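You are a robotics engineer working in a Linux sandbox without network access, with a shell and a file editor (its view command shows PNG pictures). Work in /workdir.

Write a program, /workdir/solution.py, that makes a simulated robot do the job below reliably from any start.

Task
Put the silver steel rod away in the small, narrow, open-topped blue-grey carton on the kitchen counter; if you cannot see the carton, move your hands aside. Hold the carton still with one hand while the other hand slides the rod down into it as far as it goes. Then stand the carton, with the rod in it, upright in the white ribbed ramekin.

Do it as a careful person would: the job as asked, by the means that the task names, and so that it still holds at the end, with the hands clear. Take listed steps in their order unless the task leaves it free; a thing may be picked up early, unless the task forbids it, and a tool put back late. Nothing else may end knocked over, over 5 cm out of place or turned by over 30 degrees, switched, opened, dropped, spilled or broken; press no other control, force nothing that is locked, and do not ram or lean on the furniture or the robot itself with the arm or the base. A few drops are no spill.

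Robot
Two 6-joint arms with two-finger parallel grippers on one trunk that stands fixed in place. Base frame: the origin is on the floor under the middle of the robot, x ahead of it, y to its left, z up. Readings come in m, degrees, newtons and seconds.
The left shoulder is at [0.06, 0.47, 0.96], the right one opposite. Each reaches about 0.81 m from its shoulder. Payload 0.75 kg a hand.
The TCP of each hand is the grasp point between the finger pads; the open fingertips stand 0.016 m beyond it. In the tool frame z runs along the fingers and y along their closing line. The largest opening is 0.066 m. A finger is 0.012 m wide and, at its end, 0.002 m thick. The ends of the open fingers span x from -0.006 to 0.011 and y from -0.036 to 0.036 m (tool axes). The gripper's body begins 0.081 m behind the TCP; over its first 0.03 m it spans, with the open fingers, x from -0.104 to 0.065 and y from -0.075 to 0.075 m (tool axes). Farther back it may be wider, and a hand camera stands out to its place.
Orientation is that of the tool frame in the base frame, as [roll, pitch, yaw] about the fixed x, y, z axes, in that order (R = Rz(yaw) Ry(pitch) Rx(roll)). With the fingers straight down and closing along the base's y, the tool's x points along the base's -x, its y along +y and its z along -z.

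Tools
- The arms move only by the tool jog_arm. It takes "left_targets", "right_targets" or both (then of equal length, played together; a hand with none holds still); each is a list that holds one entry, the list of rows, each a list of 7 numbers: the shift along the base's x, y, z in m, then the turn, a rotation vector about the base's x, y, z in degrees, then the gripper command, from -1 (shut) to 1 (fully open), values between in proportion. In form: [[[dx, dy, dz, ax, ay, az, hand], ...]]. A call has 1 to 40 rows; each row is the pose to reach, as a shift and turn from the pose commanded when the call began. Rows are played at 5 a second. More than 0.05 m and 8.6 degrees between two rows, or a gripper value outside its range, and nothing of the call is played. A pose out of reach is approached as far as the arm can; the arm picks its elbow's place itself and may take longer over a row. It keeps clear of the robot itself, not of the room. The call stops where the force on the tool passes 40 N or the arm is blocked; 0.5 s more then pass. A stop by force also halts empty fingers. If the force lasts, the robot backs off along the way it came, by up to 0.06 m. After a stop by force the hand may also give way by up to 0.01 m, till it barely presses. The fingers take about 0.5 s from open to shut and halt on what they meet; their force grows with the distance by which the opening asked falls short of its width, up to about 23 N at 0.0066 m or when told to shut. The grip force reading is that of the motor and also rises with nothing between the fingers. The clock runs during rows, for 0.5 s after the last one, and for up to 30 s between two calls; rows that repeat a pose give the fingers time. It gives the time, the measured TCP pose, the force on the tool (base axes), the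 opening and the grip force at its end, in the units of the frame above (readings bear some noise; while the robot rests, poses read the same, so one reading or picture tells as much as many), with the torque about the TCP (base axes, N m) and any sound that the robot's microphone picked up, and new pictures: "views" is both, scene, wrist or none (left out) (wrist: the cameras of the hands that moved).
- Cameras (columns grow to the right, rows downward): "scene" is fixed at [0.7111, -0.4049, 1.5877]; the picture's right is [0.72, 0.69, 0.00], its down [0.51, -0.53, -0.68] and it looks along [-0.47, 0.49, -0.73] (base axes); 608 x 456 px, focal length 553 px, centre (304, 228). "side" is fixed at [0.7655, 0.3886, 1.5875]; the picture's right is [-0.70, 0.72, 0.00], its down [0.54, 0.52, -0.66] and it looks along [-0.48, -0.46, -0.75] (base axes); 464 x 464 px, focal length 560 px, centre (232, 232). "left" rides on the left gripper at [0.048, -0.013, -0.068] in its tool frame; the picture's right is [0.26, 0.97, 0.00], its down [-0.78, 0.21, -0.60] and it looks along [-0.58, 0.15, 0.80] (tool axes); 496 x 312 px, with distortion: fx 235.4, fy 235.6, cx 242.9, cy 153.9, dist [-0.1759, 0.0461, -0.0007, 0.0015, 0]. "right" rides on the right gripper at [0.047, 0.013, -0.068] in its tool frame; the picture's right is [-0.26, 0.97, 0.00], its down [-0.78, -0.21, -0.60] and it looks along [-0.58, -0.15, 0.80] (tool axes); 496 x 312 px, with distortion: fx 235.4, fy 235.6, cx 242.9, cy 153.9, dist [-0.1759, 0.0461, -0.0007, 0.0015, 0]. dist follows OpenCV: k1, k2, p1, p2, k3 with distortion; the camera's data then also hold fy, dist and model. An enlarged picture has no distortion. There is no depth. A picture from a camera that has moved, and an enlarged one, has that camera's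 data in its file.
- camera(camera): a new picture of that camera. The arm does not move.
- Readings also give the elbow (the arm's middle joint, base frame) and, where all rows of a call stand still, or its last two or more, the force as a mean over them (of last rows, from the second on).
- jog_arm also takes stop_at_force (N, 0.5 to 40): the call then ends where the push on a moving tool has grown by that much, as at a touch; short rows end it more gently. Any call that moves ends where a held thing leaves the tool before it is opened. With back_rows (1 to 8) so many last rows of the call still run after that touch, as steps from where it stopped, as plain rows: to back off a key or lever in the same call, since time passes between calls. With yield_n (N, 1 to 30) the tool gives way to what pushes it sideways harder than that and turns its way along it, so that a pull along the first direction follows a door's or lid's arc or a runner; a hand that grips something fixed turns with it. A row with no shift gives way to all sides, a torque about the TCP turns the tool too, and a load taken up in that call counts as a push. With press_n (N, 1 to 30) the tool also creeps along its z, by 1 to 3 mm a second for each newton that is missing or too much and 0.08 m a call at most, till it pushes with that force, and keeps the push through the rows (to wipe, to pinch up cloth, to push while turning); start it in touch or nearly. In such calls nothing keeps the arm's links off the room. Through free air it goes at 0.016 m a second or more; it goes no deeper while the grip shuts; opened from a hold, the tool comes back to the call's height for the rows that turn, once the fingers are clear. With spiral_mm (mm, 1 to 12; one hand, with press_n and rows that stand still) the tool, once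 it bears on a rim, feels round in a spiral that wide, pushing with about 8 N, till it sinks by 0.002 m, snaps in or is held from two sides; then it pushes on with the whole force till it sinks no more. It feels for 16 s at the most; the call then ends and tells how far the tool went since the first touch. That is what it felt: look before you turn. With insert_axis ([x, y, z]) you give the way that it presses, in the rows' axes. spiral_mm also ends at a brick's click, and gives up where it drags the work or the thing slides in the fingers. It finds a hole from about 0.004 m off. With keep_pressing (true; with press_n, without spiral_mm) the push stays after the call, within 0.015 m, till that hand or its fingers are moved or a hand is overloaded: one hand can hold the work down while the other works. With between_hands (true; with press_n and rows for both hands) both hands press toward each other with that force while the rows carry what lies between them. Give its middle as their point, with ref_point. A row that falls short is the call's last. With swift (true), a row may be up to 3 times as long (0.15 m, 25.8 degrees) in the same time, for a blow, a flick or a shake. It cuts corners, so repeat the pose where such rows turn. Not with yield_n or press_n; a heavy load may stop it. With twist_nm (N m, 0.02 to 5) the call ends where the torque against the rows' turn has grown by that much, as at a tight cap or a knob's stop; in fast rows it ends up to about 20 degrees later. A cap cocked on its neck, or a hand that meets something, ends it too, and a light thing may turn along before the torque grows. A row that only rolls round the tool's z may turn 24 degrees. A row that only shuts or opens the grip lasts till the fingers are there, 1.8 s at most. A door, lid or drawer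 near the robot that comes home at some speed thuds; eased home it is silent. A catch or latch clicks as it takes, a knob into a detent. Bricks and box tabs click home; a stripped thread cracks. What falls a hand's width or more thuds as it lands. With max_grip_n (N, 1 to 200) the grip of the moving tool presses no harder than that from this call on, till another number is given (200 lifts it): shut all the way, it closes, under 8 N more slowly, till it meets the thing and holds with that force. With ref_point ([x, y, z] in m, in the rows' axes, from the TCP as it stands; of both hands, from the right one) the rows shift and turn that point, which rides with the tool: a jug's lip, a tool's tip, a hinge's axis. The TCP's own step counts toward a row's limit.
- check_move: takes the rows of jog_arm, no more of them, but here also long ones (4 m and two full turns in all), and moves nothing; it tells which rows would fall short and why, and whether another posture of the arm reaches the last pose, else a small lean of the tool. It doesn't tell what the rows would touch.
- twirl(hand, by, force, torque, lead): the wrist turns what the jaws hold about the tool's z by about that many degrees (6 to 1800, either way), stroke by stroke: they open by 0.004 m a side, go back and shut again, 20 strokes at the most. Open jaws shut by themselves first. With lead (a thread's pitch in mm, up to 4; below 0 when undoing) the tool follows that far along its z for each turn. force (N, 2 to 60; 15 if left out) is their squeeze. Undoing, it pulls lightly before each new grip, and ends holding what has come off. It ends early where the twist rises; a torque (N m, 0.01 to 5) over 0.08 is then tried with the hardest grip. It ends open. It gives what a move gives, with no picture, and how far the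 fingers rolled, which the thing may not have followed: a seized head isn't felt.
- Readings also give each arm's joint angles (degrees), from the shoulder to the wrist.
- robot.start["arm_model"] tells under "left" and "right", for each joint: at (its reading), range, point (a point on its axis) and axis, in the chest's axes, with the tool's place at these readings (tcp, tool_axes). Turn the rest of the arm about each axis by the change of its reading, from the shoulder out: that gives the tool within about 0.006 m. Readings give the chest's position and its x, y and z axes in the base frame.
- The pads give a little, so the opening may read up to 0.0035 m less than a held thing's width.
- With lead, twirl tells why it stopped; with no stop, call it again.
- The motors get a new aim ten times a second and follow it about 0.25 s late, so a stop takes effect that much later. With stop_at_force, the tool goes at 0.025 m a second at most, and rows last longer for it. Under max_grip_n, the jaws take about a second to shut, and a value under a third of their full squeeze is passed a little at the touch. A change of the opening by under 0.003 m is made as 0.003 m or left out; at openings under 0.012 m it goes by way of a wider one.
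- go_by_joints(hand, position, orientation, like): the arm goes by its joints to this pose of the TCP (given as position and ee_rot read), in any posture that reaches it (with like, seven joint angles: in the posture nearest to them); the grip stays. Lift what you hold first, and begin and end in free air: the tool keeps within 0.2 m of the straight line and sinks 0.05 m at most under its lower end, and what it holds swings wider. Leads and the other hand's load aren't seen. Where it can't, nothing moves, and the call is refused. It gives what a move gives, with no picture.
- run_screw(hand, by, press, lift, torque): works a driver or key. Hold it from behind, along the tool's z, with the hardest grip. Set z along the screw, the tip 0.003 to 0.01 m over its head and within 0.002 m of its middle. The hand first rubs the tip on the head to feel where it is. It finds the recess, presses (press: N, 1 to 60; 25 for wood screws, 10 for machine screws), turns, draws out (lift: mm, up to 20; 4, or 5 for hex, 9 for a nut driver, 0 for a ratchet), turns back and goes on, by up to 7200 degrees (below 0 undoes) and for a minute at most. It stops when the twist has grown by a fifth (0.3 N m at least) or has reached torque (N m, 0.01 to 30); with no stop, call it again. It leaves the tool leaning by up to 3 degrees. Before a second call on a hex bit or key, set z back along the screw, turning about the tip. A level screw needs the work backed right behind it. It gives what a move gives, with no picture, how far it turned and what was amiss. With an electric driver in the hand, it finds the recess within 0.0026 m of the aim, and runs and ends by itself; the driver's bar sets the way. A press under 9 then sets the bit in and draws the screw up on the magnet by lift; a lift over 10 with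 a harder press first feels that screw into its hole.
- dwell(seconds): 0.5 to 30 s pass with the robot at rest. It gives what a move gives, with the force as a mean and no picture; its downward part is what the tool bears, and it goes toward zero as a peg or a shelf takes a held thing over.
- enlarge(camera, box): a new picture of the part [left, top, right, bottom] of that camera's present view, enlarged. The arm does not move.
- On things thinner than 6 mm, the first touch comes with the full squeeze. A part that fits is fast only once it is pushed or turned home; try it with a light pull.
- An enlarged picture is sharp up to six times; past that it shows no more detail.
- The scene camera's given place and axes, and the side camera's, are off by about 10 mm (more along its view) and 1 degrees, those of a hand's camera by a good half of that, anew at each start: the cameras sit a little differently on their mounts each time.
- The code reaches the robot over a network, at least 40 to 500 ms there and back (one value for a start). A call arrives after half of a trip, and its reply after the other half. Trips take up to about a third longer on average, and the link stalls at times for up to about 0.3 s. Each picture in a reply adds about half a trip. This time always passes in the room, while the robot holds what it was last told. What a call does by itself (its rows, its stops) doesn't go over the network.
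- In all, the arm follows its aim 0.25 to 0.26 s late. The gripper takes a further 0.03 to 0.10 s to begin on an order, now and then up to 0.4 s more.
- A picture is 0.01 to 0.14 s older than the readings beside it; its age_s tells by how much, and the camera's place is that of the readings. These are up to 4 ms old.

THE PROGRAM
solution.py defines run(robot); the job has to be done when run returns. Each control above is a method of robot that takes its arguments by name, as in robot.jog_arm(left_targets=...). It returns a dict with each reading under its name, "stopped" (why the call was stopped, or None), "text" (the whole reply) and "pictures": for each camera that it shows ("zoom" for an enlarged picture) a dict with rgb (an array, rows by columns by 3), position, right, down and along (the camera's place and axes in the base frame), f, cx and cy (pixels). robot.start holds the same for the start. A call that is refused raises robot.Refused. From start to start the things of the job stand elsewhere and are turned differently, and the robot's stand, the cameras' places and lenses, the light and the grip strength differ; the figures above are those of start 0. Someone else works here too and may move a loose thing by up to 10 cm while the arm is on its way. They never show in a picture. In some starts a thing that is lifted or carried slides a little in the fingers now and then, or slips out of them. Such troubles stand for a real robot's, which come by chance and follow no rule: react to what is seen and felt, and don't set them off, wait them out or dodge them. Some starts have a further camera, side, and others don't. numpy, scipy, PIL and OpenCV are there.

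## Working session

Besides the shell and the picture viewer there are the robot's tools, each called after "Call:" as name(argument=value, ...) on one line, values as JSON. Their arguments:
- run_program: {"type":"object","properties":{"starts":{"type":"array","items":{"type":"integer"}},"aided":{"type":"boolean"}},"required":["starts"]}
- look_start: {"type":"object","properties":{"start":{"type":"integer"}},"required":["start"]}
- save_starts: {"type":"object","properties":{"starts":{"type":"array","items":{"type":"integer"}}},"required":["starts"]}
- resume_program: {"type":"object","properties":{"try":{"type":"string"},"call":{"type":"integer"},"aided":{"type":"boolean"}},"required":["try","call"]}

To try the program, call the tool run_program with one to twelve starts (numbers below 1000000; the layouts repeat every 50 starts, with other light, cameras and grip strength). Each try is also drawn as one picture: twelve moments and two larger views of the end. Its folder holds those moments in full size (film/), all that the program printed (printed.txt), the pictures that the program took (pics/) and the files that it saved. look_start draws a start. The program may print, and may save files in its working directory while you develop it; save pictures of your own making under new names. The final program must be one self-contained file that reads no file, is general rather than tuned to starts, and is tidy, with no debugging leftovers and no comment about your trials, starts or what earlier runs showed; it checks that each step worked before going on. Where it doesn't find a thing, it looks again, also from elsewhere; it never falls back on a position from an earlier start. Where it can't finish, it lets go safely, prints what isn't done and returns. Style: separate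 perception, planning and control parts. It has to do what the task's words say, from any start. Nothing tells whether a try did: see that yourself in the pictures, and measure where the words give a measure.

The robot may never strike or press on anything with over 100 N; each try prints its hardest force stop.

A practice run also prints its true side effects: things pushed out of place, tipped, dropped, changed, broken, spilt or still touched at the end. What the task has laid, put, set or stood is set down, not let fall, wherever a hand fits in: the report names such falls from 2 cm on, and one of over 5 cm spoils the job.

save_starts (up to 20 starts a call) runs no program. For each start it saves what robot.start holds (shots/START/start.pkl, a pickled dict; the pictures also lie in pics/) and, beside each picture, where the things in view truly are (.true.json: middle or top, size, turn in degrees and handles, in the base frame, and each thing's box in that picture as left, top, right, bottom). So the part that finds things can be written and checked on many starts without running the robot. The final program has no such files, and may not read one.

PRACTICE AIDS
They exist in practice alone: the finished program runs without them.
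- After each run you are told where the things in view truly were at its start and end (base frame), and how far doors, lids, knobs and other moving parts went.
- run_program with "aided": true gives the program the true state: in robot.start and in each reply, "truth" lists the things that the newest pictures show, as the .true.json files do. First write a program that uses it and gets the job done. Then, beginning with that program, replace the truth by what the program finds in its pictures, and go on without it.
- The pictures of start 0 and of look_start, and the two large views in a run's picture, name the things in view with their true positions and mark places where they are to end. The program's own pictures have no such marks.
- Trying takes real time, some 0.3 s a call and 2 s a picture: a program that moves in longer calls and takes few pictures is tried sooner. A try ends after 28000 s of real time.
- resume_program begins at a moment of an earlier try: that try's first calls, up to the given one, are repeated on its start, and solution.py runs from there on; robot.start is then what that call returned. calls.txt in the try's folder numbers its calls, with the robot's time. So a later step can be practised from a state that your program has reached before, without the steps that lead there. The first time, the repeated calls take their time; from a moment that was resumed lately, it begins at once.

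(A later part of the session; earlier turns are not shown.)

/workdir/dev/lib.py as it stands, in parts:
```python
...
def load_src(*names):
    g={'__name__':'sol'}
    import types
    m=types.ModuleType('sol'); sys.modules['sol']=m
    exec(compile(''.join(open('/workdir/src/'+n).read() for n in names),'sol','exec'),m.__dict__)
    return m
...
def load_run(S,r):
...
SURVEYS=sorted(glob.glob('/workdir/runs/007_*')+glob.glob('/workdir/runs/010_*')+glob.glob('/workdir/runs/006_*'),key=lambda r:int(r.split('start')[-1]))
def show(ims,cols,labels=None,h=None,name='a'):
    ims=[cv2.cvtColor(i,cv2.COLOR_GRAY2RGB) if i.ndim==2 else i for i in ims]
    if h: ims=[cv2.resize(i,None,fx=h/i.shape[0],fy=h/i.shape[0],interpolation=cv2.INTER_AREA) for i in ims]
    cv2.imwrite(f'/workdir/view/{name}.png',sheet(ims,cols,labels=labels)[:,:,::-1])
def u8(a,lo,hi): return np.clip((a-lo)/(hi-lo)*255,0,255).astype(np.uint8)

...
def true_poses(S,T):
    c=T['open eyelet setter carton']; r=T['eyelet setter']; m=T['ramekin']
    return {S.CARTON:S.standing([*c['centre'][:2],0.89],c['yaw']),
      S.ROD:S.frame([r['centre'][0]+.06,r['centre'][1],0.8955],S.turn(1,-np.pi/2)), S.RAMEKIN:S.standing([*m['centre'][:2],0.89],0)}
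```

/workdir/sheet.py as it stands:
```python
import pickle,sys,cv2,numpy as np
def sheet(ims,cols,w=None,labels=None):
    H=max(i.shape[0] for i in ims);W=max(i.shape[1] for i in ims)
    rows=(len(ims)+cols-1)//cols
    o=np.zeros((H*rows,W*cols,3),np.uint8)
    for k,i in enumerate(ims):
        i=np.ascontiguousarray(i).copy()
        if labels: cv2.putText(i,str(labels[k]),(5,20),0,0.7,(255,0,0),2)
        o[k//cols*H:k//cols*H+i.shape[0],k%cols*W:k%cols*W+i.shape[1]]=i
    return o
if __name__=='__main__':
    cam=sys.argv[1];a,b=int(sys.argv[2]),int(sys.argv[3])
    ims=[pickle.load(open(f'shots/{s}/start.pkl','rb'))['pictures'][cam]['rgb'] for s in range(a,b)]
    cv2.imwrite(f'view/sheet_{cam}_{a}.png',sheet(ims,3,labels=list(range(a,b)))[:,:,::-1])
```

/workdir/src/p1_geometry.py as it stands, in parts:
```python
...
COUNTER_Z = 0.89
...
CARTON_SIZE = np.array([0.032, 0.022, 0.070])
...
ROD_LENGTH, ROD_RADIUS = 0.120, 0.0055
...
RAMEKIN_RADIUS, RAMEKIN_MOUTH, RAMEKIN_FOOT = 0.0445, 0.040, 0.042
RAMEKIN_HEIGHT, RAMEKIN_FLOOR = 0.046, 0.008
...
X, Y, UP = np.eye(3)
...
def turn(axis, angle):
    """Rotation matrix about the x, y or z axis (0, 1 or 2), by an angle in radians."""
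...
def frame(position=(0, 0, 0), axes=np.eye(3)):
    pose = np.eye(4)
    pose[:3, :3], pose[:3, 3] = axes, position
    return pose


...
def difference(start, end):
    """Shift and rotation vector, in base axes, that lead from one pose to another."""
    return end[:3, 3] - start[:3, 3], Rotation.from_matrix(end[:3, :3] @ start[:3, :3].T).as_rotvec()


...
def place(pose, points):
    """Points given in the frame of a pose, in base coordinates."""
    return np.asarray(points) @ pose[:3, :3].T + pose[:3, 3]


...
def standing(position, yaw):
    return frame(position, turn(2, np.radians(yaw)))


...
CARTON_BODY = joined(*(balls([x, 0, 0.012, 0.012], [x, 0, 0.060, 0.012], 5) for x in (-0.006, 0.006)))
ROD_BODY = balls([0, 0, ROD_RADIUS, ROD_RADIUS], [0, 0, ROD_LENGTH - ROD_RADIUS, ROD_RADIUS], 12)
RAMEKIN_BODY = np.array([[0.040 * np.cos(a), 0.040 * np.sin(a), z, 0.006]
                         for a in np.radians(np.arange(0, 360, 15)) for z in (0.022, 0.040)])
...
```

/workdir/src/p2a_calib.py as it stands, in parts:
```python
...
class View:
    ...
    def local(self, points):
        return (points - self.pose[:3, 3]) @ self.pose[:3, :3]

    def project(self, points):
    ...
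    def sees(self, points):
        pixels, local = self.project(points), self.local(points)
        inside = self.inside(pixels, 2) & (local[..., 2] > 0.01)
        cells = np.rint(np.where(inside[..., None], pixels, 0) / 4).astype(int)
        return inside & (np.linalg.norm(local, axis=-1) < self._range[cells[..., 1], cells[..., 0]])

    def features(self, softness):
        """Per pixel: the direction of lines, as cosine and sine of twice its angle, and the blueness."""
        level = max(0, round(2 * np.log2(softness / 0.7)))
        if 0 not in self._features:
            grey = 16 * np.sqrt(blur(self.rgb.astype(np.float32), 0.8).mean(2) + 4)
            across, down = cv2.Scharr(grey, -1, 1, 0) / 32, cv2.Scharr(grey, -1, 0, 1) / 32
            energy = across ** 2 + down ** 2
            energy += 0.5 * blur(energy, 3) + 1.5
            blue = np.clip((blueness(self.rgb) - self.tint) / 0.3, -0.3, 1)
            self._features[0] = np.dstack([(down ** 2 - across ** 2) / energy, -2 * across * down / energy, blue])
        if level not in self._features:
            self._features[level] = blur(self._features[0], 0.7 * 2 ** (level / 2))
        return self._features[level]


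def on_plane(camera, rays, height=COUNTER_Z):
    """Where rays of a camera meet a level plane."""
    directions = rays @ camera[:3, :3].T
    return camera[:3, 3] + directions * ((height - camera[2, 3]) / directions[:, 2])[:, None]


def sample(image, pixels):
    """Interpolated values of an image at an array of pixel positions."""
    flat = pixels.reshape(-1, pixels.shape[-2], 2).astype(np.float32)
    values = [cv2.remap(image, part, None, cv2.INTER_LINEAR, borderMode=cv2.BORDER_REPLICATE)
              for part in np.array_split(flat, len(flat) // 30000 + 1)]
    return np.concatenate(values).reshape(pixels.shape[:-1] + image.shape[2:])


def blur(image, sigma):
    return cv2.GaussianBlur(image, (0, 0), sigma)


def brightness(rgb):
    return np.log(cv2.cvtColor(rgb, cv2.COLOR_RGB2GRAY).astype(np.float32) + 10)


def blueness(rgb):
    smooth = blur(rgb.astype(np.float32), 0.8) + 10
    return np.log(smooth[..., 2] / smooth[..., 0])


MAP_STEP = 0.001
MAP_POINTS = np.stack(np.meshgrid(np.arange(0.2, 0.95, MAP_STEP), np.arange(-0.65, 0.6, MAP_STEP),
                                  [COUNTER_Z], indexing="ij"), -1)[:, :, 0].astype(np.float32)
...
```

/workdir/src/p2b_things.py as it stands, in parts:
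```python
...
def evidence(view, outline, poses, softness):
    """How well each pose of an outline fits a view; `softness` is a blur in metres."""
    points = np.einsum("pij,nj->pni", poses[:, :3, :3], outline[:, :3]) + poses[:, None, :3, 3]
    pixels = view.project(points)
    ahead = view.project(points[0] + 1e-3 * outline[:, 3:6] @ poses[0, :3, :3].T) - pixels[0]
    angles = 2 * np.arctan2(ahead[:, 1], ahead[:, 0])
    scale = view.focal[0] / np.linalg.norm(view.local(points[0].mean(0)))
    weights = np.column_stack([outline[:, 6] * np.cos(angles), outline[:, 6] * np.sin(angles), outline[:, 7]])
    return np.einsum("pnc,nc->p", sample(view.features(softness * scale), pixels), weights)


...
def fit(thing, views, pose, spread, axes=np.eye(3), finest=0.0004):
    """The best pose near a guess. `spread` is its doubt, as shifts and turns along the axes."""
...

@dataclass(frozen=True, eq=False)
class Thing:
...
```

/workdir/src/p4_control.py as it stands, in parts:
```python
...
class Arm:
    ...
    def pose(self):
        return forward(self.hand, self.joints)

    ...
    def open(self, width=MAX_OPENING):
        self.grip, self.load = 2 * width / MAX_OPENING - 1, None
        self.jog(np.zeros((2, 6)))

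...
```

```bash
cd /workdir; python - <<'EOF'
s=open('src/p2a_calib.py').read()
a=s.index('    def features(self'); b=s.index('def on_plane')
s=s[:a]+'''    def scale(self, point):
        """Pixels per metre at a point."""
        return self.focal[0] / np.linalg.norm(self.local(point))

    def features(self, softness):
        """The picture's features, blurred by about so many pixels."""
        level = max(0, round(2 * np.log2(softness / 0.7)))
        if 0 not in self._features:
            self._features[0] = features_of(self.rgb, self.tint)
        if level not in self._features:
            self._features[level] = blur(self._features[0], 0.7 * 2 ** (level / 2))
        return self._features[level]


'''+s[b:]
s=s.replace('''MAP_STEP = 0.001
''','''def features_of(rgb, tint):
    """Per pixel: the direction of lines, as cosine and sine of twice its angle, and the blueness."""
    grey = 16 * np.sqrt(blur(rgb.astype(np.float32), 0.8).mean(2) + 4)
    across, down = cv2.Scharr(grey, -1, 1, 0) / 32, cv2.Scharr(grey, -1, 0, 1) / 32
    energy = across ** 2 + down ** 2
    energy += 0.5 * blur(energy, 3) + 1.5
    blue = np.clip((blueness(rgb) - tint) / 0.3, -0.3, 1)
    return np.dstack([(down ** 2 - across ** 2) / energy, -2 * across * down / energy, blue])


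MAP_STEP = 0.001
''')
open('src/p2a_calib.py','w').write(s)
s=open('src/p2b_things.py').read()
s=s.replace('''    scale = view.focal[0] / np.linalg.norm(view.local(points[0].mean(0)))
''','')
s=s.replace('''    return np.einsum("pnc,nc->p", sample(view.features(softness * scale), pixels), weights)''','''    features = view.features(softness * view.scale(points[0].mean(0)))
    return np.einsum("pnc,nc->p", sample(features, pixels), weights)''')
a=s.index('@dataclass(frozen=True, eq=False)')
s=s[:a]+'''SEARCH_STEP = 2 * MAP_STEP
SEARCH_POINTS = MAP_POINTS[20:640:2, 180:1160:2]
KERNEL_Y, KERNEL_X = np.meshgrid(*[SEARCH_STEP * np.arange(-45, 46)] * 2)
KERNEL_RADIUS = np.hypot(KERNEL_X, KERNEL_Y)


def top_view(views, height):
    """The features on a level plane above the counter, averaged over the views that show it."""
    points = SEARCH_POINTS + np.float32(height * UP)
    total, count = 0, 0.5
    for view in views:
        seen = view.sees(points)[..., None]
        total = total + seen * features_of(sample(view.rgb, view.project(points)), view.tint)
        count = count + seen
    return np.float32(total / count)


def mean_over(image, region):
    return cv2.filter2D(image, -1, np.float32(region / region.sum()))


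def peaks(response, count):
    highest = cv2.dilate(response, np.ones((21, 21), np.uint8))
    cells = np.argwhere((response == highest) & (response > 0.01))
    return [tuple(cell) for cell in cells[np.argsort(-response[tuple(cells.T)])[:count]]]


def carton_sightings(views):
    blue = top_view(views, 0.02)[..., 2].clip(0)
    around = mean_over(blue, (KERNEL_RADIUS > 0.04) & (KERNEL_RADIUS < 0.07))
    response = mean_over(blue, KERNEL_RADIUS < 0.012) - 2 * around
    return [[standing(SEARCH_POINTS[cell], yaw) for yaw in range(0, 180, 45)] for cell in peaks(response, 3)]


def rod_sightings(views):
    top = top_view(views, ROD_RADIUS)
    headings, responses = np.radians(np.arange(0, 180, 5)), []
    for heading in headings:
        along = np.abs(KERNEL_X * np.cos(heading) + KERNEL_Y * np.sin(heading))
        aside = np.abs(KERNEL_Y * np.cos(heading) - KERNEL_X * np.sin(heading))
        lines = top @ np.float32([-np.cos(2 * heading), np.sin(2 * heading), 0])
        lines = lines + top[..., 2].clip(0, 0.3)
        body = mean_over(lines, (along < ROD_LENGTH / 2) & (aside < ROD_RADIUS))
        beyond = mean_over(lines, (along > 0.065) & (along < 0.09) & (aside < ROD_RADIUS))
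        beside = mean_over(lines, (along < ROD_LENGTH / 2) & (aside > 0.009) & (aside < 0.02))
        responses.append(body - beyond.clip(0) - beside.clip(0))
    best = headings[np.argmax(responses, 0)]
    return [[lying_rod(SEARCH_POINTS[cell], best[cell] + flip) for flip in (0, np.pi)]
            for cell in peaks(np.max(responses, 0), 5)]


def lying_rod(middle, heading):
    axes = turn(2, heading) @ turn(1, np.pi / 2)
    return frame([*middle[:2], COUNTER_Z + ROD_RADIUS] - ROD_LENGTH / 2 * axes[:, 2], axes)


def ramekin_sightings(views):
    top = top_view(views, RAMEKIN_HEIGHT)
    ring = np.abs(KERNEL_RADIUS - (RAMEKIN_RADIUS + RAMEKIN_MOUTH) / 2) < 0.004
    angle = 2 * np.arctan2(KERNEL_Y, KERNEL_X)
    response = sum(cv2.filter2D(top[..., k], -1, np.float32(ring * wave / ring.sum()))
                   for k, wave in enumerate((np.cos(angle), -np.sin(angle))))
    return [[standing(SEARCH_POINTS[cell], 0)] for cell in peaks(response, 3)]


@dataclass(frozen=True, eq=False)
class Thing:
    name: str
    outline: callable
    sightings: callable  # for each place where it may be, some poses to try
    body: np.ndarray
    middle: np.ndarray


CARTON = Thing("carton", carton_outline, carton_sightings, CARTON_BODY, CARTON_SIZE[2] / 2 * UP)
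ROD = Thing("rod", rod_outline, rod_sightings, ROD_BODY, ROD_LENGTH / 2 * UP)
RAMEKIN = Thing("ramekin", ramekin_outline, ramekin_sightings, RAMEKIN_BODY, RAMEKIN_HEIGHT / 2 * UP)


'''
open('src/p2b_things.py','w').write(s)
EOF
cat > dev/t19.py <<'EOF'
import sys; sys.path.insert(0,'dev')
from lib import *
np.set_printoptions(precision=1)
S=load_src('p1_geometry.py','p2a_calib.py','p2b_things.py')
pk=S.peaks; last=[]
def peaks(r,n):
    c=pk(r,n); last[:]=[r[x] for x in c]; return c
S.peaks=peaks
t=time.time()
for r in SURVEYS:
    L=load_run(S,r); P=true_poses(S,L['T']); out=r.split('start')[-1].ljust(3)
    for th in (S.ROD,S.CARTON,S.RAMEKIN):
        out+=' |'
        for vs in (L['V'][:1],L['V'][1:13]):
            sg=th.sightings(vs)
            d=[np.linalg.norm((S.place(g[0],th.middle)-S.place(P[th],th.middle))[:2]) for g in sg]
            k=int(np.argmin(d)); oth=max([x for i,x in enumerate(last) if i!=k],default=0)
            out+='  #%d %3.0fmm %.2f/%.2f'%(k,d[k]*1000,last[k],oth)
    print(out)
print(time.time()-t)
EOF
python dev/t19.py
```

```text
0   |  #0   2mm 0.50/0.24  #0   3mm 0.66/0.25 |  #0  13mm 0.58/0.39  #0   5mm 0.68/0.24 |  #0   2mm 0.34/0.13  #0   4mm 0.46/0.12
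1   |  #0   3mm 0.40/0.29  #0   4mm 0.66/0.21 |  #0   9mm 0.58/0.57  #0   7mm 0.74/0.47 |  #0   4mm 0.35/0.24  #0   4mm 0.51/0.15
2   |  #0   3mm 0.45/0.28  #0   2mm 0.68/0.21 |  #0  19mm 0.64/0.25  #0   4mm 0.73/0.25 |  #0   2mm 0.36/0.12  #0   2mm 0.46/0.14
3   |  #0   0mm 0.63/0.30  #0   0mm 0.61/0.23 |  #0  17mm 0.59/0.20  #0   6mm 0.69/0.26 |  #0   4mm 0.39/0.18  #0   4mm 0.50/0.16
4   |  #0   2mm 0.67/0.32  #0   3mm 0.51/0.29 |  #0  26mm 0.54/0.23  #0   6mm 0.62/0.25 |  #0   3mm 0.39/0.16  #0   4mm 0.50/0.15
5   |  #0   9mm 0.61/0.39  #0   9mm 0.55/0.28 |  #2   8mm 0.46/0.64  #0   6mm 0.69/0.46 |  #0   5mm 0.38/0.29  #0   7mm 0.49/0.21
6   |  #0   0mm 0.45/0.26  #0   3mm 0.51/0.24 |  #0  22mm 0.61/0.50  #0   4mm 0.76/0.33 |  #0   4mm 0.36/0.20  #0   5mm 0.50/0.16
7   |  #0  10mm 0.63/0.29  #0  11mm 0.60/0.25 |  #1  13mm 0.51/0.55  #0   9mm 0.76/0.29 |  #0  15mm 0.38/0.14  #0  15mm 0.52/0.15
8   |  #0   4mm 0.66/0.30  #0   4mm 0.65/0.27 |  #1   9mm 0.46/0.48  #0   8mm 0.66/0.24 |  #0   0mm 0.36/0.22  #0   4mm 0.43/0.13
9   |  #0   2mm 0.64/0.33  #0   3mm 0.59/0.28 |  #0  33mm 0.54/0.25  #0   7mm 0.77/0.27 |  #0   3mm 0.37/0.14  #0   3mm 0.53/0.17
10  |  #0   2mm 0.40/0.31  #0   0mm 0.64/0.23 |  #0  18mm 0.64/0.34  #0   4mm 0.78/0.32 |  #0   1mm 0.37/0.16  #0   1mm 0.43/0.18
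11  |  #0   7mm 0.40/0.31  #0   8mm 0.56/0.26 |  #0  29mm 0.50/0.27  #0  12mm 0.54/0.31 |  #0   6mm 0.37/0.25  #0   5mm 0.49/0.13
12  |  #0  10mm 0.49/0.34  #0   6mm 0.63/0.25 |  #0  24mm 0.65/0.38  #0  10mm 0.74/0.49 |  #0   5mm 0.37/0.16  #0   5mm 0.50/0.14
13  |  #0   8mm 0.49/0.30  #0   6mm 0.63/0.24 |  #0  25mm 0.62/0.19  #0   3mm 0.75/0.30 |  #0   4mm 0.38/0.16  #0   2mm 0.51/0.14
14  |  #0   7mm 0.49/0.34  #0   4mm 0.65/0.27 |  #0  15mm 0.56/0.53  #0  10mm 0.76/0.31 |  #0   5mm 0.36/0.12  #0   5mm 0.51/0.14
15  |  #0   6mm 0.51/0.28  #0   6mm 0.59/0.24 |  #0  31mm 0.44/0.31  #0   4mm 0.49/0.25 |  #0   7mm 0.37/0.13  #0   3mm 0.48/0.14
16  |  #0  10mm 0.45/0.30  #0  10mm 0.65/0.25 |  #0  21mm 0.52/0.20  #0  10mm 0.71/0.39 |  #0   7mm 0.36/0.11  #0   8mm 0.44/0.13
17  |  #0   3mm 0.60/0.31  #0   4mm 0.62/0.23 |  #1   7mm 0.50/0.55  #0   9mm 0.61/0.35 |  #0   2mm 0.39/0.13  #0   4mm 0.43/0.14
24  |  #0   4mm 0.45/0.35  #0   6mm 0.64/0.26 |  #0  40mm 0.55/0.36  #0   7mm 0.71/0.20 |  #0   4mm 0.35/0.22  #0   4mm 0.50/0.14
36  |  #0   3mm 0.67/0.34  #0   4mm 0.60/0.26 |  #0  25mm 0.52/0.21  #0   3mm 0.75/0.34 |  #0   1mm 0.37/0.16  #0   3mm 0.51/0.16
47.05365180969238
```

```bash
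cd /workdir; cat >> src/p2b_things.py <<'EOF'
def sharpest(views, point, count=4):
    """The views that show a point best."""
    shown = [view for view in views if view.sees(point + 0.015 * UP)]
    return sorted(shown, key=lambda view: -view.scale(point))[:count]


def on_counter(thing, shift, turning=0.15):
    """The doubt in the pose of a thing that rests on the counter."""
    return [shift, shift, 0, 0, 0, 0 if thing is RAMEKIN else turning]


def best_fit(thing, views, guesses, spread):
    return max((fit(thing, views, guess, spread) for guess in guesses), key=lambda found: found.merit)


EOF
cat > dev/t20.py <<'EOF'
import sys; sys.path.insert(0,'dev')
from lib import *
np.set_printoptions(precision=1)
S=load_src('p1_geometry.py','p2a_calib.py','p2b_things.py')
t=time.time()
for r in SURVEYS:
    L=load_run(S,r); P=true_poses(S,L['T']); out=r.split('start')[-1].ljust(3)
    for k,th,sp in ((13,S.ROD,S.on_counter(S.ROD,.004,.05)),(14,S.CARTON,S.on_counter(S.CARTON,.016,.4)),(15,S.RAMEKIN,S.on_counter(S.RAMEKIN,.004))):
        out+=' |'
        ref=S.fit(th,[L['V'][k]],P[th],S.on_counter(th,.006))
        for vs in (L['V'][:1],L['V'][1:13]):
            fs=[S.best_fit(th,S.sharpest(vs,S.place(g[0],th.middle)),g,sp) for g in th.sightings(vs)]
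            d=[np.linalg.norm((S.place(g.pose,th.middle)-S.place(ref.pose,th.middle))[:2]) for g in fs]
            i=int(np.argmin(d)); oth=max([x.merit for j,x in enumerate(fs) if d[j]>.03],default=0)
            ang=np.degrees(np.linalg.norm(S.difference(fs[i].pose,ref.pose)[1]))
            if th is S.CARTON: ang=min(ang,180-ang)
            out+='  %2.0fmm %3.0f %.2f/%.2f'%(d[i]*1000,ang,fs[i].merit,oth)
        if th is S.ROD: out+=' flip %.2f/%.2f'%(ref.quality,S.fit(th,[L['V'][k]],ref.pose@S.frame([0,0,.12],S.turn(0,np.pi)),sp).quality)
    print(out)
print(time.time()-t)
EOF
python dev/t20.py
```

```text
0   |   3mm 180 0.26/0.21   1mm 180 0.37/0.14 flip 0.38/0.36 |   1mm   3 0.31/0.15   0mm   2 0.37/0.18 |   0mm   0 0.41/0.13   0mm   0 0.48/0.10
1   |   1mm 180 0.39/0.17   3mm 180 0.40/0.10 flip 0.41/0.31 |   1mm   3 0.40/0.27   1mm   2 0.44/0.18 |   2mm   0 0.34/0.15   2mm   0 0.46/0.09
2   |   3mm 180 0.38/0.21   1mm 180 0.44/0.18 flip 0.44/0.37 |   1mm   0 0.34/0.20   0mm   1 0.44/0.20 |   1mm   0 0.35/0.13   1mm   0 0.49/0.07
3   |   2mm 180 0.36/0.17   1mm 180 0.41/0.22 flip 0.45/0.40 |   1mm   3 0.30/0.17   0mm   2 0.43/0.16 |   0mm   0 0.47/0.16   1mm   0 0.49/0.12
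4   |   1mm 180 0.36/0.22   2mm 180 0.38/0.18 flip 0.46/0.39 |   1mm   5 0.28/0.09   0mm   0 0.35/0.08 |   2mm   0 0.50/0.11   2mm   0 0.47/0.16
5   |   1mm 180 0.33/0.21   2mm 180 0.38/0.23 flip 0.41/0.39 |   2mm   3 0.30/0.18   1mm   0 0.40/0.19 |   0mm   0 0.44/0.19   1mm   0 0.50/0.10
6   |   0mm 180 0.41/0.21   1mm 180 0.41/0.23 flip 0.47/0.37 |   1mm   0 0.35/0.21   0mm   4 0.40/0.17 |   2mm   0 0.35/0.09   1mm   0 0.50/0.12
7   |   2mm 180 0.33/0.21   2mm 180 0.37/0.25 flip 0.41/0.39 |   1mm   1 0.32/0.15   1mm   3 0.41/0.16 |   1mm   0 0.45/0.08   0mm   0 0.51/0.15
8   |   1mm 180 0.36/0.22   1mm 180 0.43/0.22 flip 0.38/0.36 |   2mm   1 0.33/0.14   1mm   5 0.44/0.07 |   1mm   0 0.42/0.16   0mm   0 0.46/0.11
9   |   1mm 180 0.32/0.19   2mm 180 0.34/0.18 flip 0.40/0.39 |   1mm   0 0.30/0.10   1mm   3 0.41/0.10 |   0mm   0 0.44/0.09   0mm   0 0.50/0.20
10  |   2mm 180 0.35/0.21   0mm 180 0.42/0.15 flip 0.44/0.36 |   1mm   1 0.38/0.11   0mm   2 0.44/0.19 |   1mm   0 0.39/0.09   1mm   0 0.51/0.08
11  |   0mm 180 0.40/0.17   1mm 180 0.33/0.25 flip 0.47/0.36 |   0mm   2 0.37/0.26   0mm   2 0.41/0.17 |   2mm   0 0.41/0.09   1mm   0 0.49/0.14
12  |   2mm 180 0.39/0.23   1mm 180 0.39/0.17 flip 0.46/0.38 |   0mm   0 0.37/0.11   1mm   0 0.35/0.19 |   1mm   0 0.39/0.13   2mm   0 0.44/0.08
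13  |   2mm 180 0.39/0.21   1mm 180 0.42/0.15 flip 0.49/0.41 |   1mm   0 0.35/0.14   0mm   0 0.43/0.18 |   2mm   0 0.38/0.12   1mm   0 0.44/0.09
14  |   3mm 180 0.33/0.25   1mm 180 0.37/0.15 flip 0.48/0.40 |   1mm   0 0.27/0.27   1mm   4 0.34/0.18 |   2mm   0 0.36/0.13   2mm   0 0.48/0.07
15  |   1mm 180 0.27/0.20   1mm 180 0.38/0.20 flip 0.36/0.35 |   2mm   2 0.31/0.09   0mm   4 0.37/0.10 |   1mm   0 0.49/0.12   1mm   0 0.44/0.11
16  |   0mm 180 0.35/0.18   1mm 180 0.41/0.20 flip 0.46/0.35 |   1mm   2 0.32/0.16   0mm   0 0.41/0.18 |   1mm   0 0.39/0.13   1mm   0 0.47/0.11
17  |   2mm 180 0.31/0.17   0mm 180 0.44/0.25 flip 0.38/0.38 |   2mm   1 0.27/0.15   1mm   1 0.37/0.14 |   1mm   0 0.44/0.19   0mm   0 0.40/0.16
24  |   1mm 180 0.41/0.24   2mm 180 0.39/0.23 flip 0.45/0.37 |   1mm   2 0.38/0.20   0mm   2 0.40/0.11 |   0mm   0 0.37/0.15   1mm   0 0.46/0.17
36  |   0mm 180 0.36/0.22   2mm 180 0.42/0.26 flip 0.43/0.39 |   1mm   1 0.26/0.18   0mm   3 0.39/0.17 |   1mm   0 0.45/0.16   1mm   0 0.46/0.10
166.14558839797974
```

```bash
cd /workdir; cat >> src/p2b_things.py <<'EOF'
# ======================================================================================
# Perception: free space
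# ======================================================================================

def bare_counter(view):
    """The pixels that show nothing but the counter's speckled stone."""
    grey = blur(brightness(view.rgb), 0.8)
    speckle = np.abs(grey - blur(grey, 2.5))
    busy = cv2.medianBlur(np.uint8(np.minimum(2000 * speckle, 255)), 9) > 2000 * 0.016
    stony = np.abs(blur(blueness(view.rgb), 2) - view.tint) < 0.1
    bare = np.uint8(busy & stony & (blur(grey, 2) > np.log(55)))
    bare = cv2.morphologyEx(bare, cv2.MORPH_CLOSE, np.ones((5, 5), np.uint8))
    return cv2.morphologyEx(bare, cv2.MORPH_OPEN, np.ones((15, 15), np.uint8))


class Room:
    """Where the counter is bare, and which space above it no view has shown to be empty."""

    STEP = 0.01
    CORNER = np.array([0.25, -0.65, COUNTER_Z])
    SHAPE = (65, 130, 20)

    def __init__(self, views):
        points = self.CORNER + self.STEP * np.moveaxis(np.indices(self.SHAPE), 0, -1)
        shown_empty = sum(view.sees(points) & (sample(bare_counter(view), view.project(points)) > 0) for view in views)
        self.empty = shown_empty > 0
        self.points = points


EOF
cat > dev/t21.py <<'EOF'
import sys; sys.path.insert(0,'dev')
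from lib import *
S=load_src('p1_geometry.py','p2a_calib.py','p2b_things.py')
ims=[]
for r in ('007_start1','010_start11','007_start5','010_start16'):
    L=load_run(S,'runs/'+r); V=L['V']
    for k in (0,3,7,9):
        v=V[k]; im=v.rgb.copy(); m=S.bare_counter(v)>0; im[m]=im[m]*[.6,1,.6]; ims.append(im)
    R=S.Room(V[:13]); h=np.cumprod(~R.empty,2).sum(2)
    ims.append(cv2.resize(cv2.applyColorMap(u8(h,0,20),cv2.COLORMAP_JET)[::-1,::-1,::-1].copy(),None,fx=4,fy=5,interpolation=0))
show(ims,5,h=250)
EOF
python dev/t21.py
```

```text
(no output)
```

View /workdir/view/a.png

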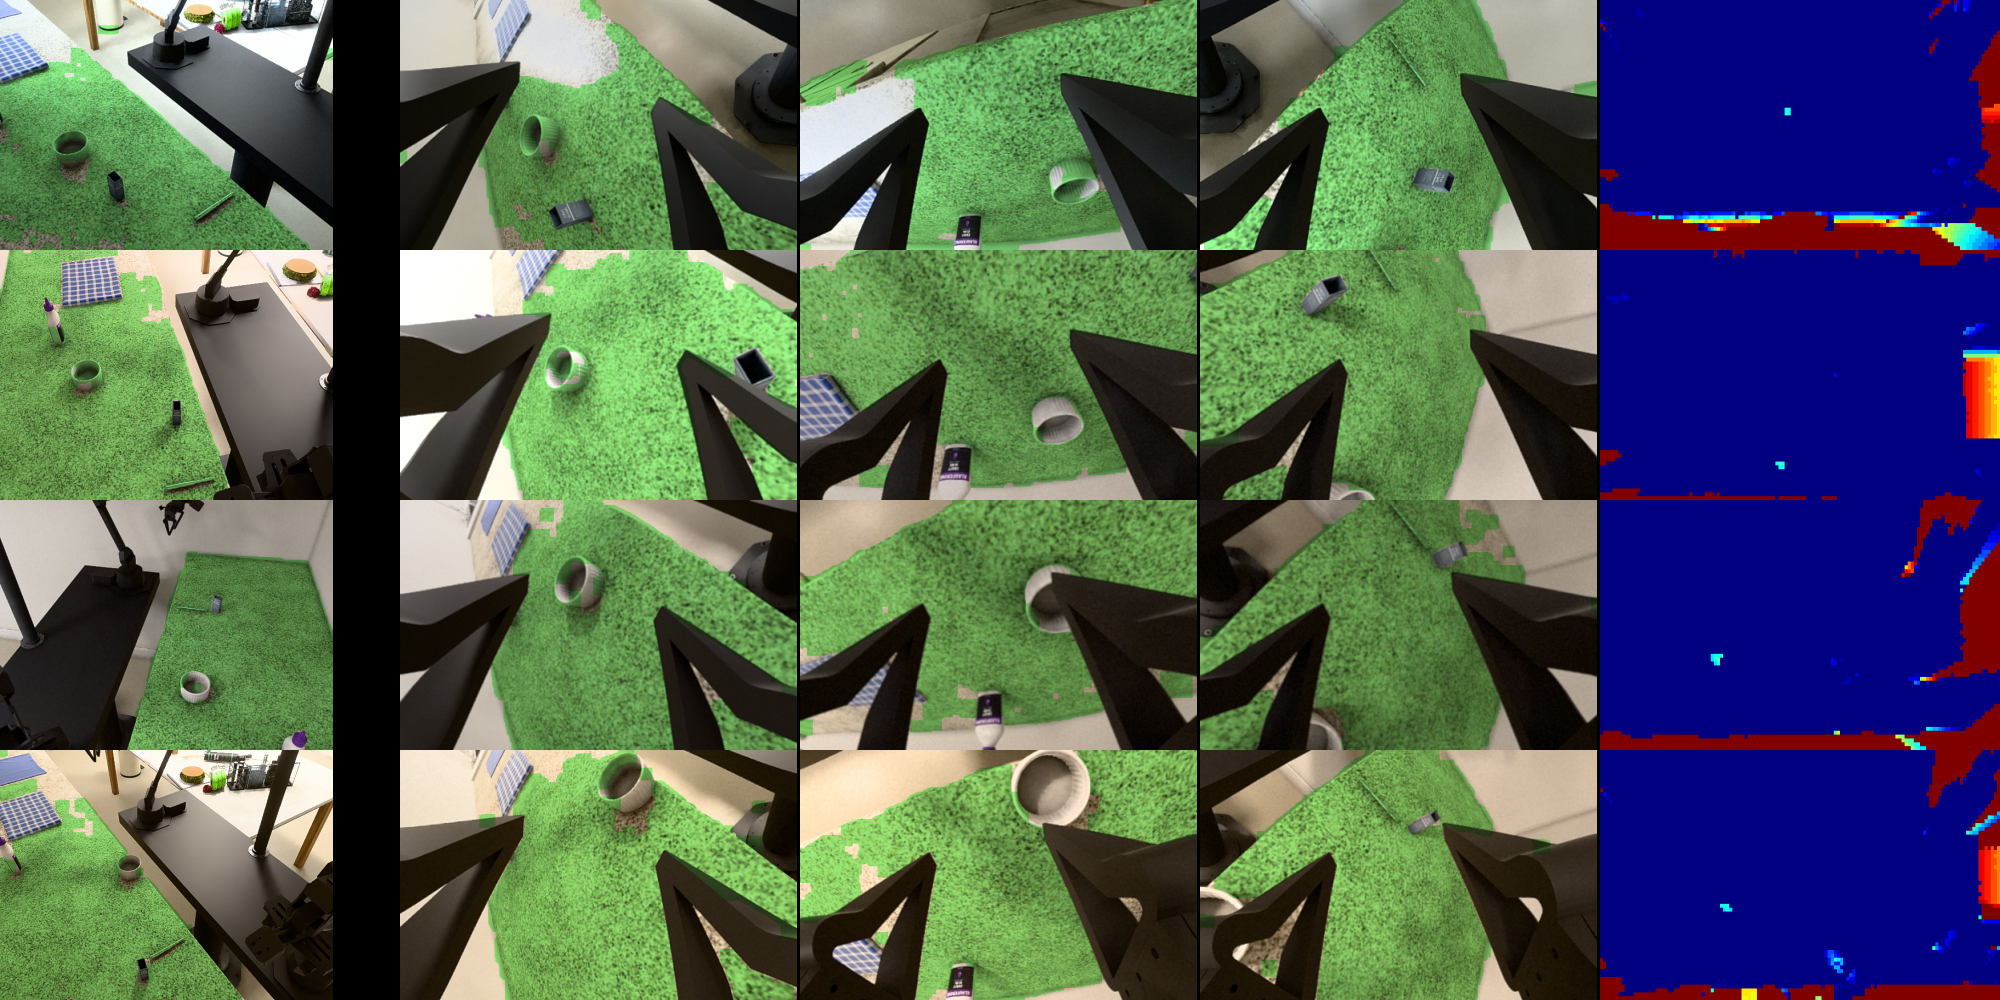

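```bash
cd /workdir; python - <<'EOF'
s=open('src/p2b_things.py').read()
a=s.index('def bare_counter')
s=s[:a]+'''def bare_counter(view):
    """The pixels that show nothing but the counter's speckled stone."""
    grey = blur(brightness(view.rgb), 0.8)
    speckle = np.abs(grey - blur(grey, 1.6))
    busy = cv2.medianBlur(np.uint8(np.minimum(4000 * speckle, 255)), 7) > 4000 * 0.008
    stony = blur(blueness(view.rgb), 1.5) - view.tint < 0.08
    bare = np.uint8(busy & stony & (blur(grey, 2) > np.log(45)))
    return cv2.morphologyEx(bare, cv2.MORPH_OPEN, np.ones((9, 9), np.uint8))


class Room:
    """Where the counter is bare, and which space above it no view has shown to be empty."""

    STEP = 0.01
    CORNER = np.array([0.2, -0.65, COUNTER_Z])
    SHAPE = (65, 130, 20)

    def __init__(self, views):
        points = self.CORNER + self.STEP * np.moveaxis(np.indices(self.SHAPE), 0, -1)
        seen = [view.sees(points) for view in views]
        bare = sum(shown & (sample(bare_counter(view), view.project(points)) > 0) for view, shown in zip(views, seen))
        self.share = bare / np.maximum(sum(seen),1)
        self.count = sum(seen)
        self.empty = self.share > 0.3
        self.points = points


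'''
open('src/p2b_things.py','w').write(s)
EOF
cat > dev/t21.py <<'EOF'
import sys; sys.path.insert(0,'dev')
from lib import *
S=load_src('p1_geometry.py','p2a_calib.py','p2b_things.py')
ims=[]
for r in SURVEYS:
    L=load_run(S,r); V=L['V']; rod=L['T']['eyelet setter']['centre']
    R=S.Room(V[:13]); h=np.cumprod(~R.empty,2).sum(2)
    im=cv2.applyColorMap(u8(h,0,20),cv2.COLORMAP_JET); im[R.count[:,:,0]==0]=128
    im=cv2.resize(im[::-1,::-1,::-1].copy(),None,fx=3,fy=3,interpolation=0)
    cv2.circle(im,(int((0.65-(rod[1]-.6))*300),int((0.85-(rod[0]+.31))*300)),12,(255,255,255),1)
    ims.append(im)
show(ims,4,[r.split('start')[-1] for r in SURVEYS])
EOF
python dev/t21.py
```

```text
(no output)
```

View /workdir/view/a.png

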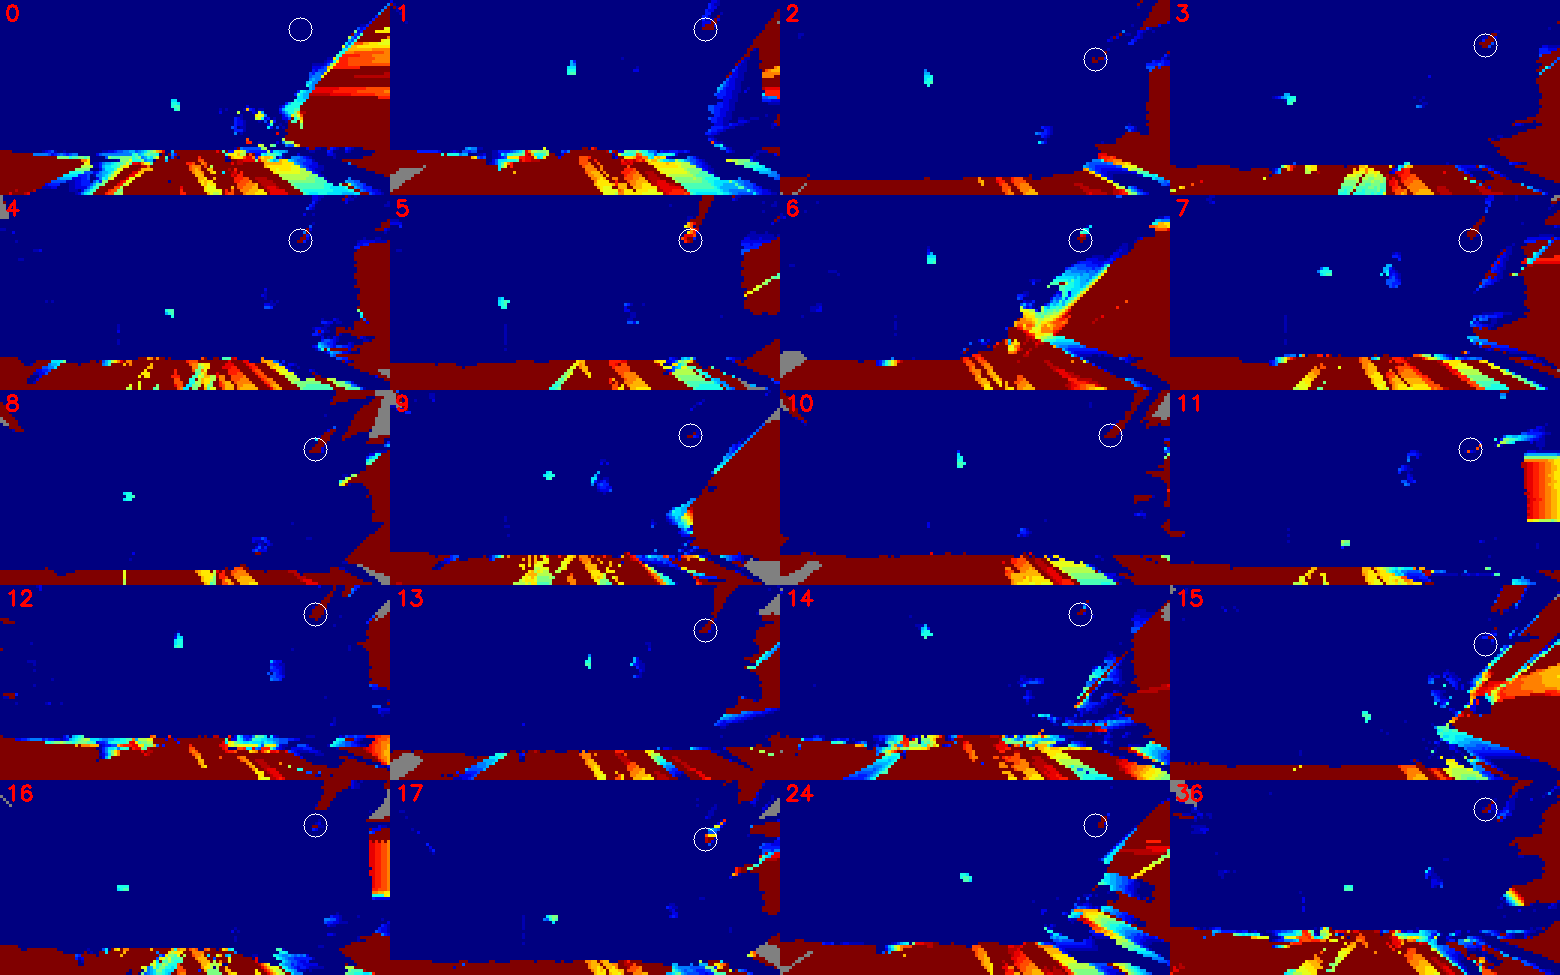

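```bash
cd /workdir; cat > dev/t22.py <<'EOF'
import sys; sys.path.insert(0,'dev')
from lib import *
S=load_src('p1_geometry.py','p2a_calib.py','p2b_things.py')
ims=[]
P=np.array([.2,-.65,.89])+.01*np.moveaxis(np.indices((65,130,18)),0,-1)
for r in SURVEYS:
    L=load_run(S,r); V=L['V'][:13]; rod=L['T']['eyelet setter']['centre']
    seen=0; dark=0
    for v in V:
        px=v.project(P); sh=v.sees(P); g=S.sample(S.blur(S.brightness(v.rgb),1.5),px)
        if sh[15:55,:,0].sum()<50: continue
        ref=np.median(g[15:55,:,0][sh[15:55,:,0]])
        b=S.sample(S.blur(S.blueness(v.rgb),1.5),px)-v.tint
        seen=seen+sh; dark=dark+(sh&((g<ref-0.7)|((b>0.25)&(g<ref))))
    occ=(dark>=2)&(dark>0.6*seen)
    h=(occ*np.arange(18)).max(2)
    im=cv2.applyColorMap(u8(h,0,18),cv2.COLORMAP_JET)
    im=cv2.resize(im[::-1,::-1,::-1].copy(),None,fx=3,fy=3,interpolation=0)
    cv2.circle(im,(int((0.65-(rod[1]-.6))*300),int((0.85-(rod[0]+.31))*300)),12,(255,255,255),1)
    ims.append(im)
show(ims,4,[r.split('start')[-1] for r in SURVEYS])
EOF
python dev/t22.py
```

```text
(no output)
```

View /workdir/view/a.png

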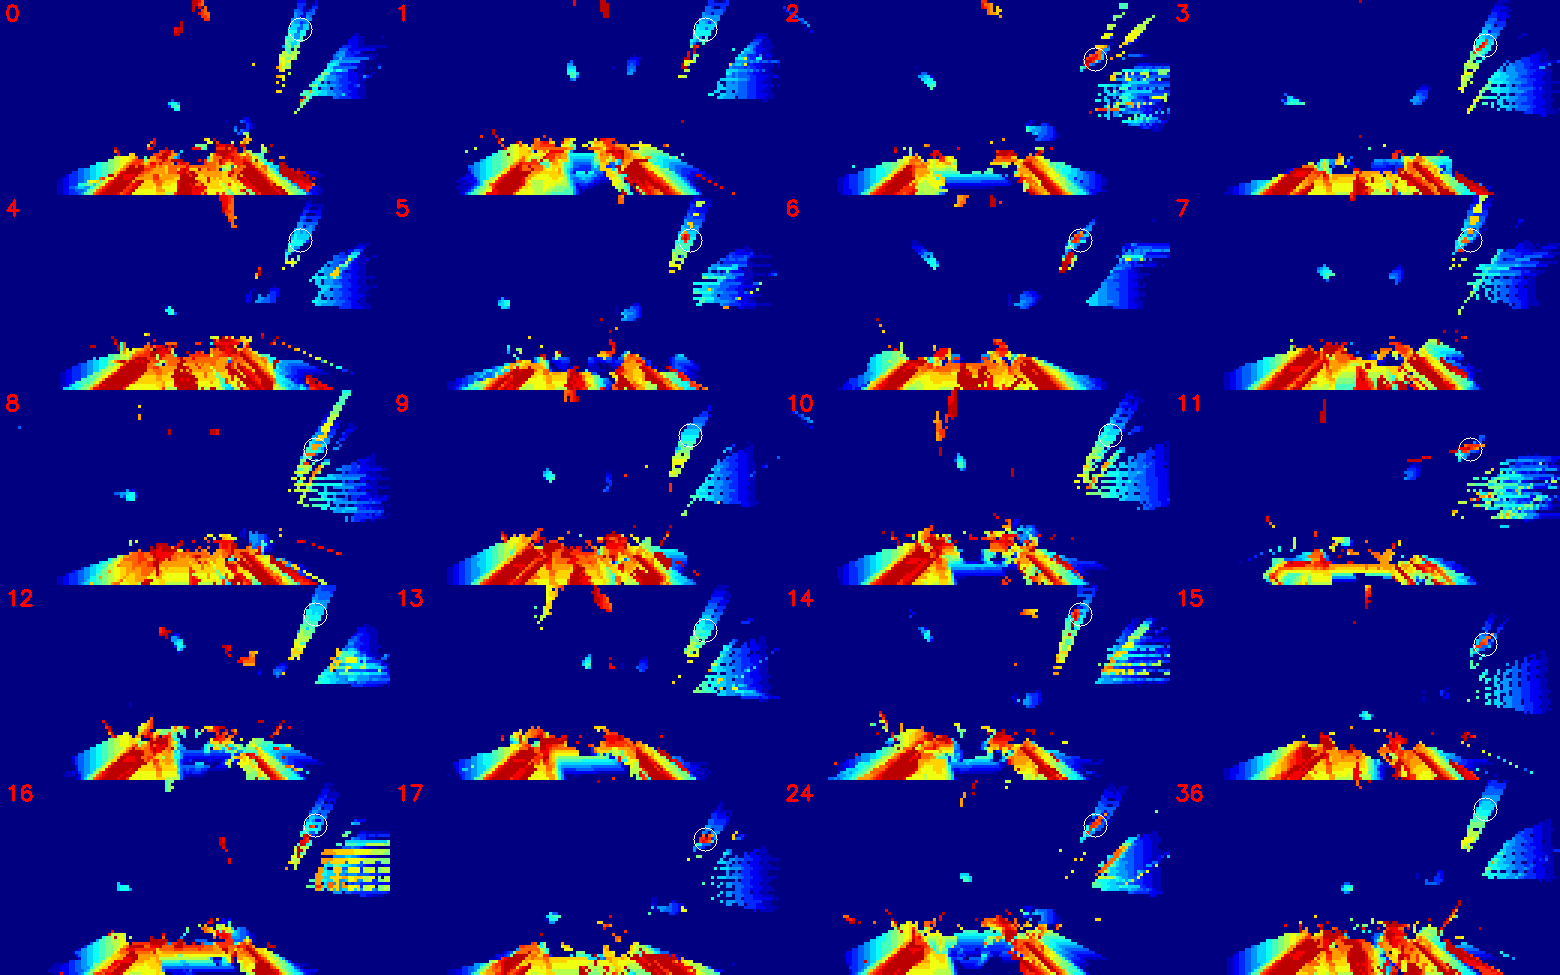

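```bash
cd /workdir; python - <<'EOF'
s=open('src/p2b_things.py').read()
a=s.index('# ======================================================================================\n# Perception: free space')
s=s[:a]+'''# ======================================================================================
# Perception: the rest of the counter
# ======================================================================================

def sort_pixels(view):
    """The pixels that show the counter's speckled stone, and those that show something dark or blue."""
    grey = blur(brightness(view.rgb), 0.8)
    speckle = np.abs(grey - blur(grey, 1.6))
    busy = cv2.medianBlur(np.uint8(np.minimum(4000 * speckle, 255)), 7) > 32
    grey, blue = blur(grey, 1.5), blur(blueness(view.rgb), 1.5) - view.tint
    stone = cv2.morphologyEx(np.uint8(busy & (blue < 0.08) & (grey > np.log(45))), cv2.MORPH_OPEN, np.ones((9, 9)))
    usual = np.median(grey[stone > 0]) if stone.any() else 0
    return np.dstack([stone, (grey < usual - 0.7) | ((blue > 0.25) & (grey < usual))])


def map_counter(views):
    """The x of the counter's front edge, and the feet of whatever stands tall on the counter."""
    grid = MAP_POINTS[:620:10, 150:1150:10]
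    points = grid[:, :, None] + np.outer([0, 0.05, 0.06, 0.07, 0.08, 0.09], UP)
    votes, count = 0, 0
    for view in views:
        seen = view.sees(points)[..., None]
        votes = votes + seen * sample(sort_pixels(view), view.project(points)).astype(int)
        count = count + seen
    bare = votes[:, :, 0, 0] >= 0.5 * count[:, :, 0, 0]
    foreign = (votes[:, :, 1:, 1] > np.maximum(1, 0.6 * count[:, :, 1:, 0])).any(2)
    front = grid[np.argmax(bare[:, 40:80].mean(1) > 0.6), 0, 0]
    return front, grid[foreign & ~bare & (grid[..., 0] > front + 0.03)]


'''
open('src/p2b_things.py','w').write(s)
EOF
cat > dev/t22.py <<'EOF'
import sys; sys.path.insert(0,'dev')
from lib import *
S=load_src('p1_geometry.py','p2a_calib.py','p2b_things.py')
ims=[]
for r in SURVEYS:
    L=load_run(S,r); V=L['V'][:13]; rod=L['T']['eyelet setter']['centre']
    f,feet=S.map_counter(V); im=np.zeros((195,390,3),np.uint8)+60; im[:,:2]=0; im[:2]=0
    px=lambda x,y:(int((0.65-y)*300),int((0.85-x)*300))
    for p in feet: cv2.circle(im,px(*p[:2]),2,(255,0,0),-1)
    cv2.line(im,px(f,.6),px(f,-.6),(0,255,0)); cv2.circle(im,px(rod[0]+.31,rod[1]-.6),12,(255,255,255),1)
    cv2.circle(im,px(*L['T']['ramekin']['centre'][:2]),13,(255,255,0),1)
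    ims.append(im); print(round(f-rod[0],3),end=' ')
show(ims,4,[r.split('start')[-1] for r in SURVEYS])
EOF
python dev/t22.py
```

```text
-0.09 -0.08 -0.08 -0.09 -0.08 -0.09 -0.08 -0.07 -0.09 -0.08 -0.08 -0.08 -0.09 -0.09 -0.09 -0.09 -0.1 -0.09 -0.08 -0.09 
```

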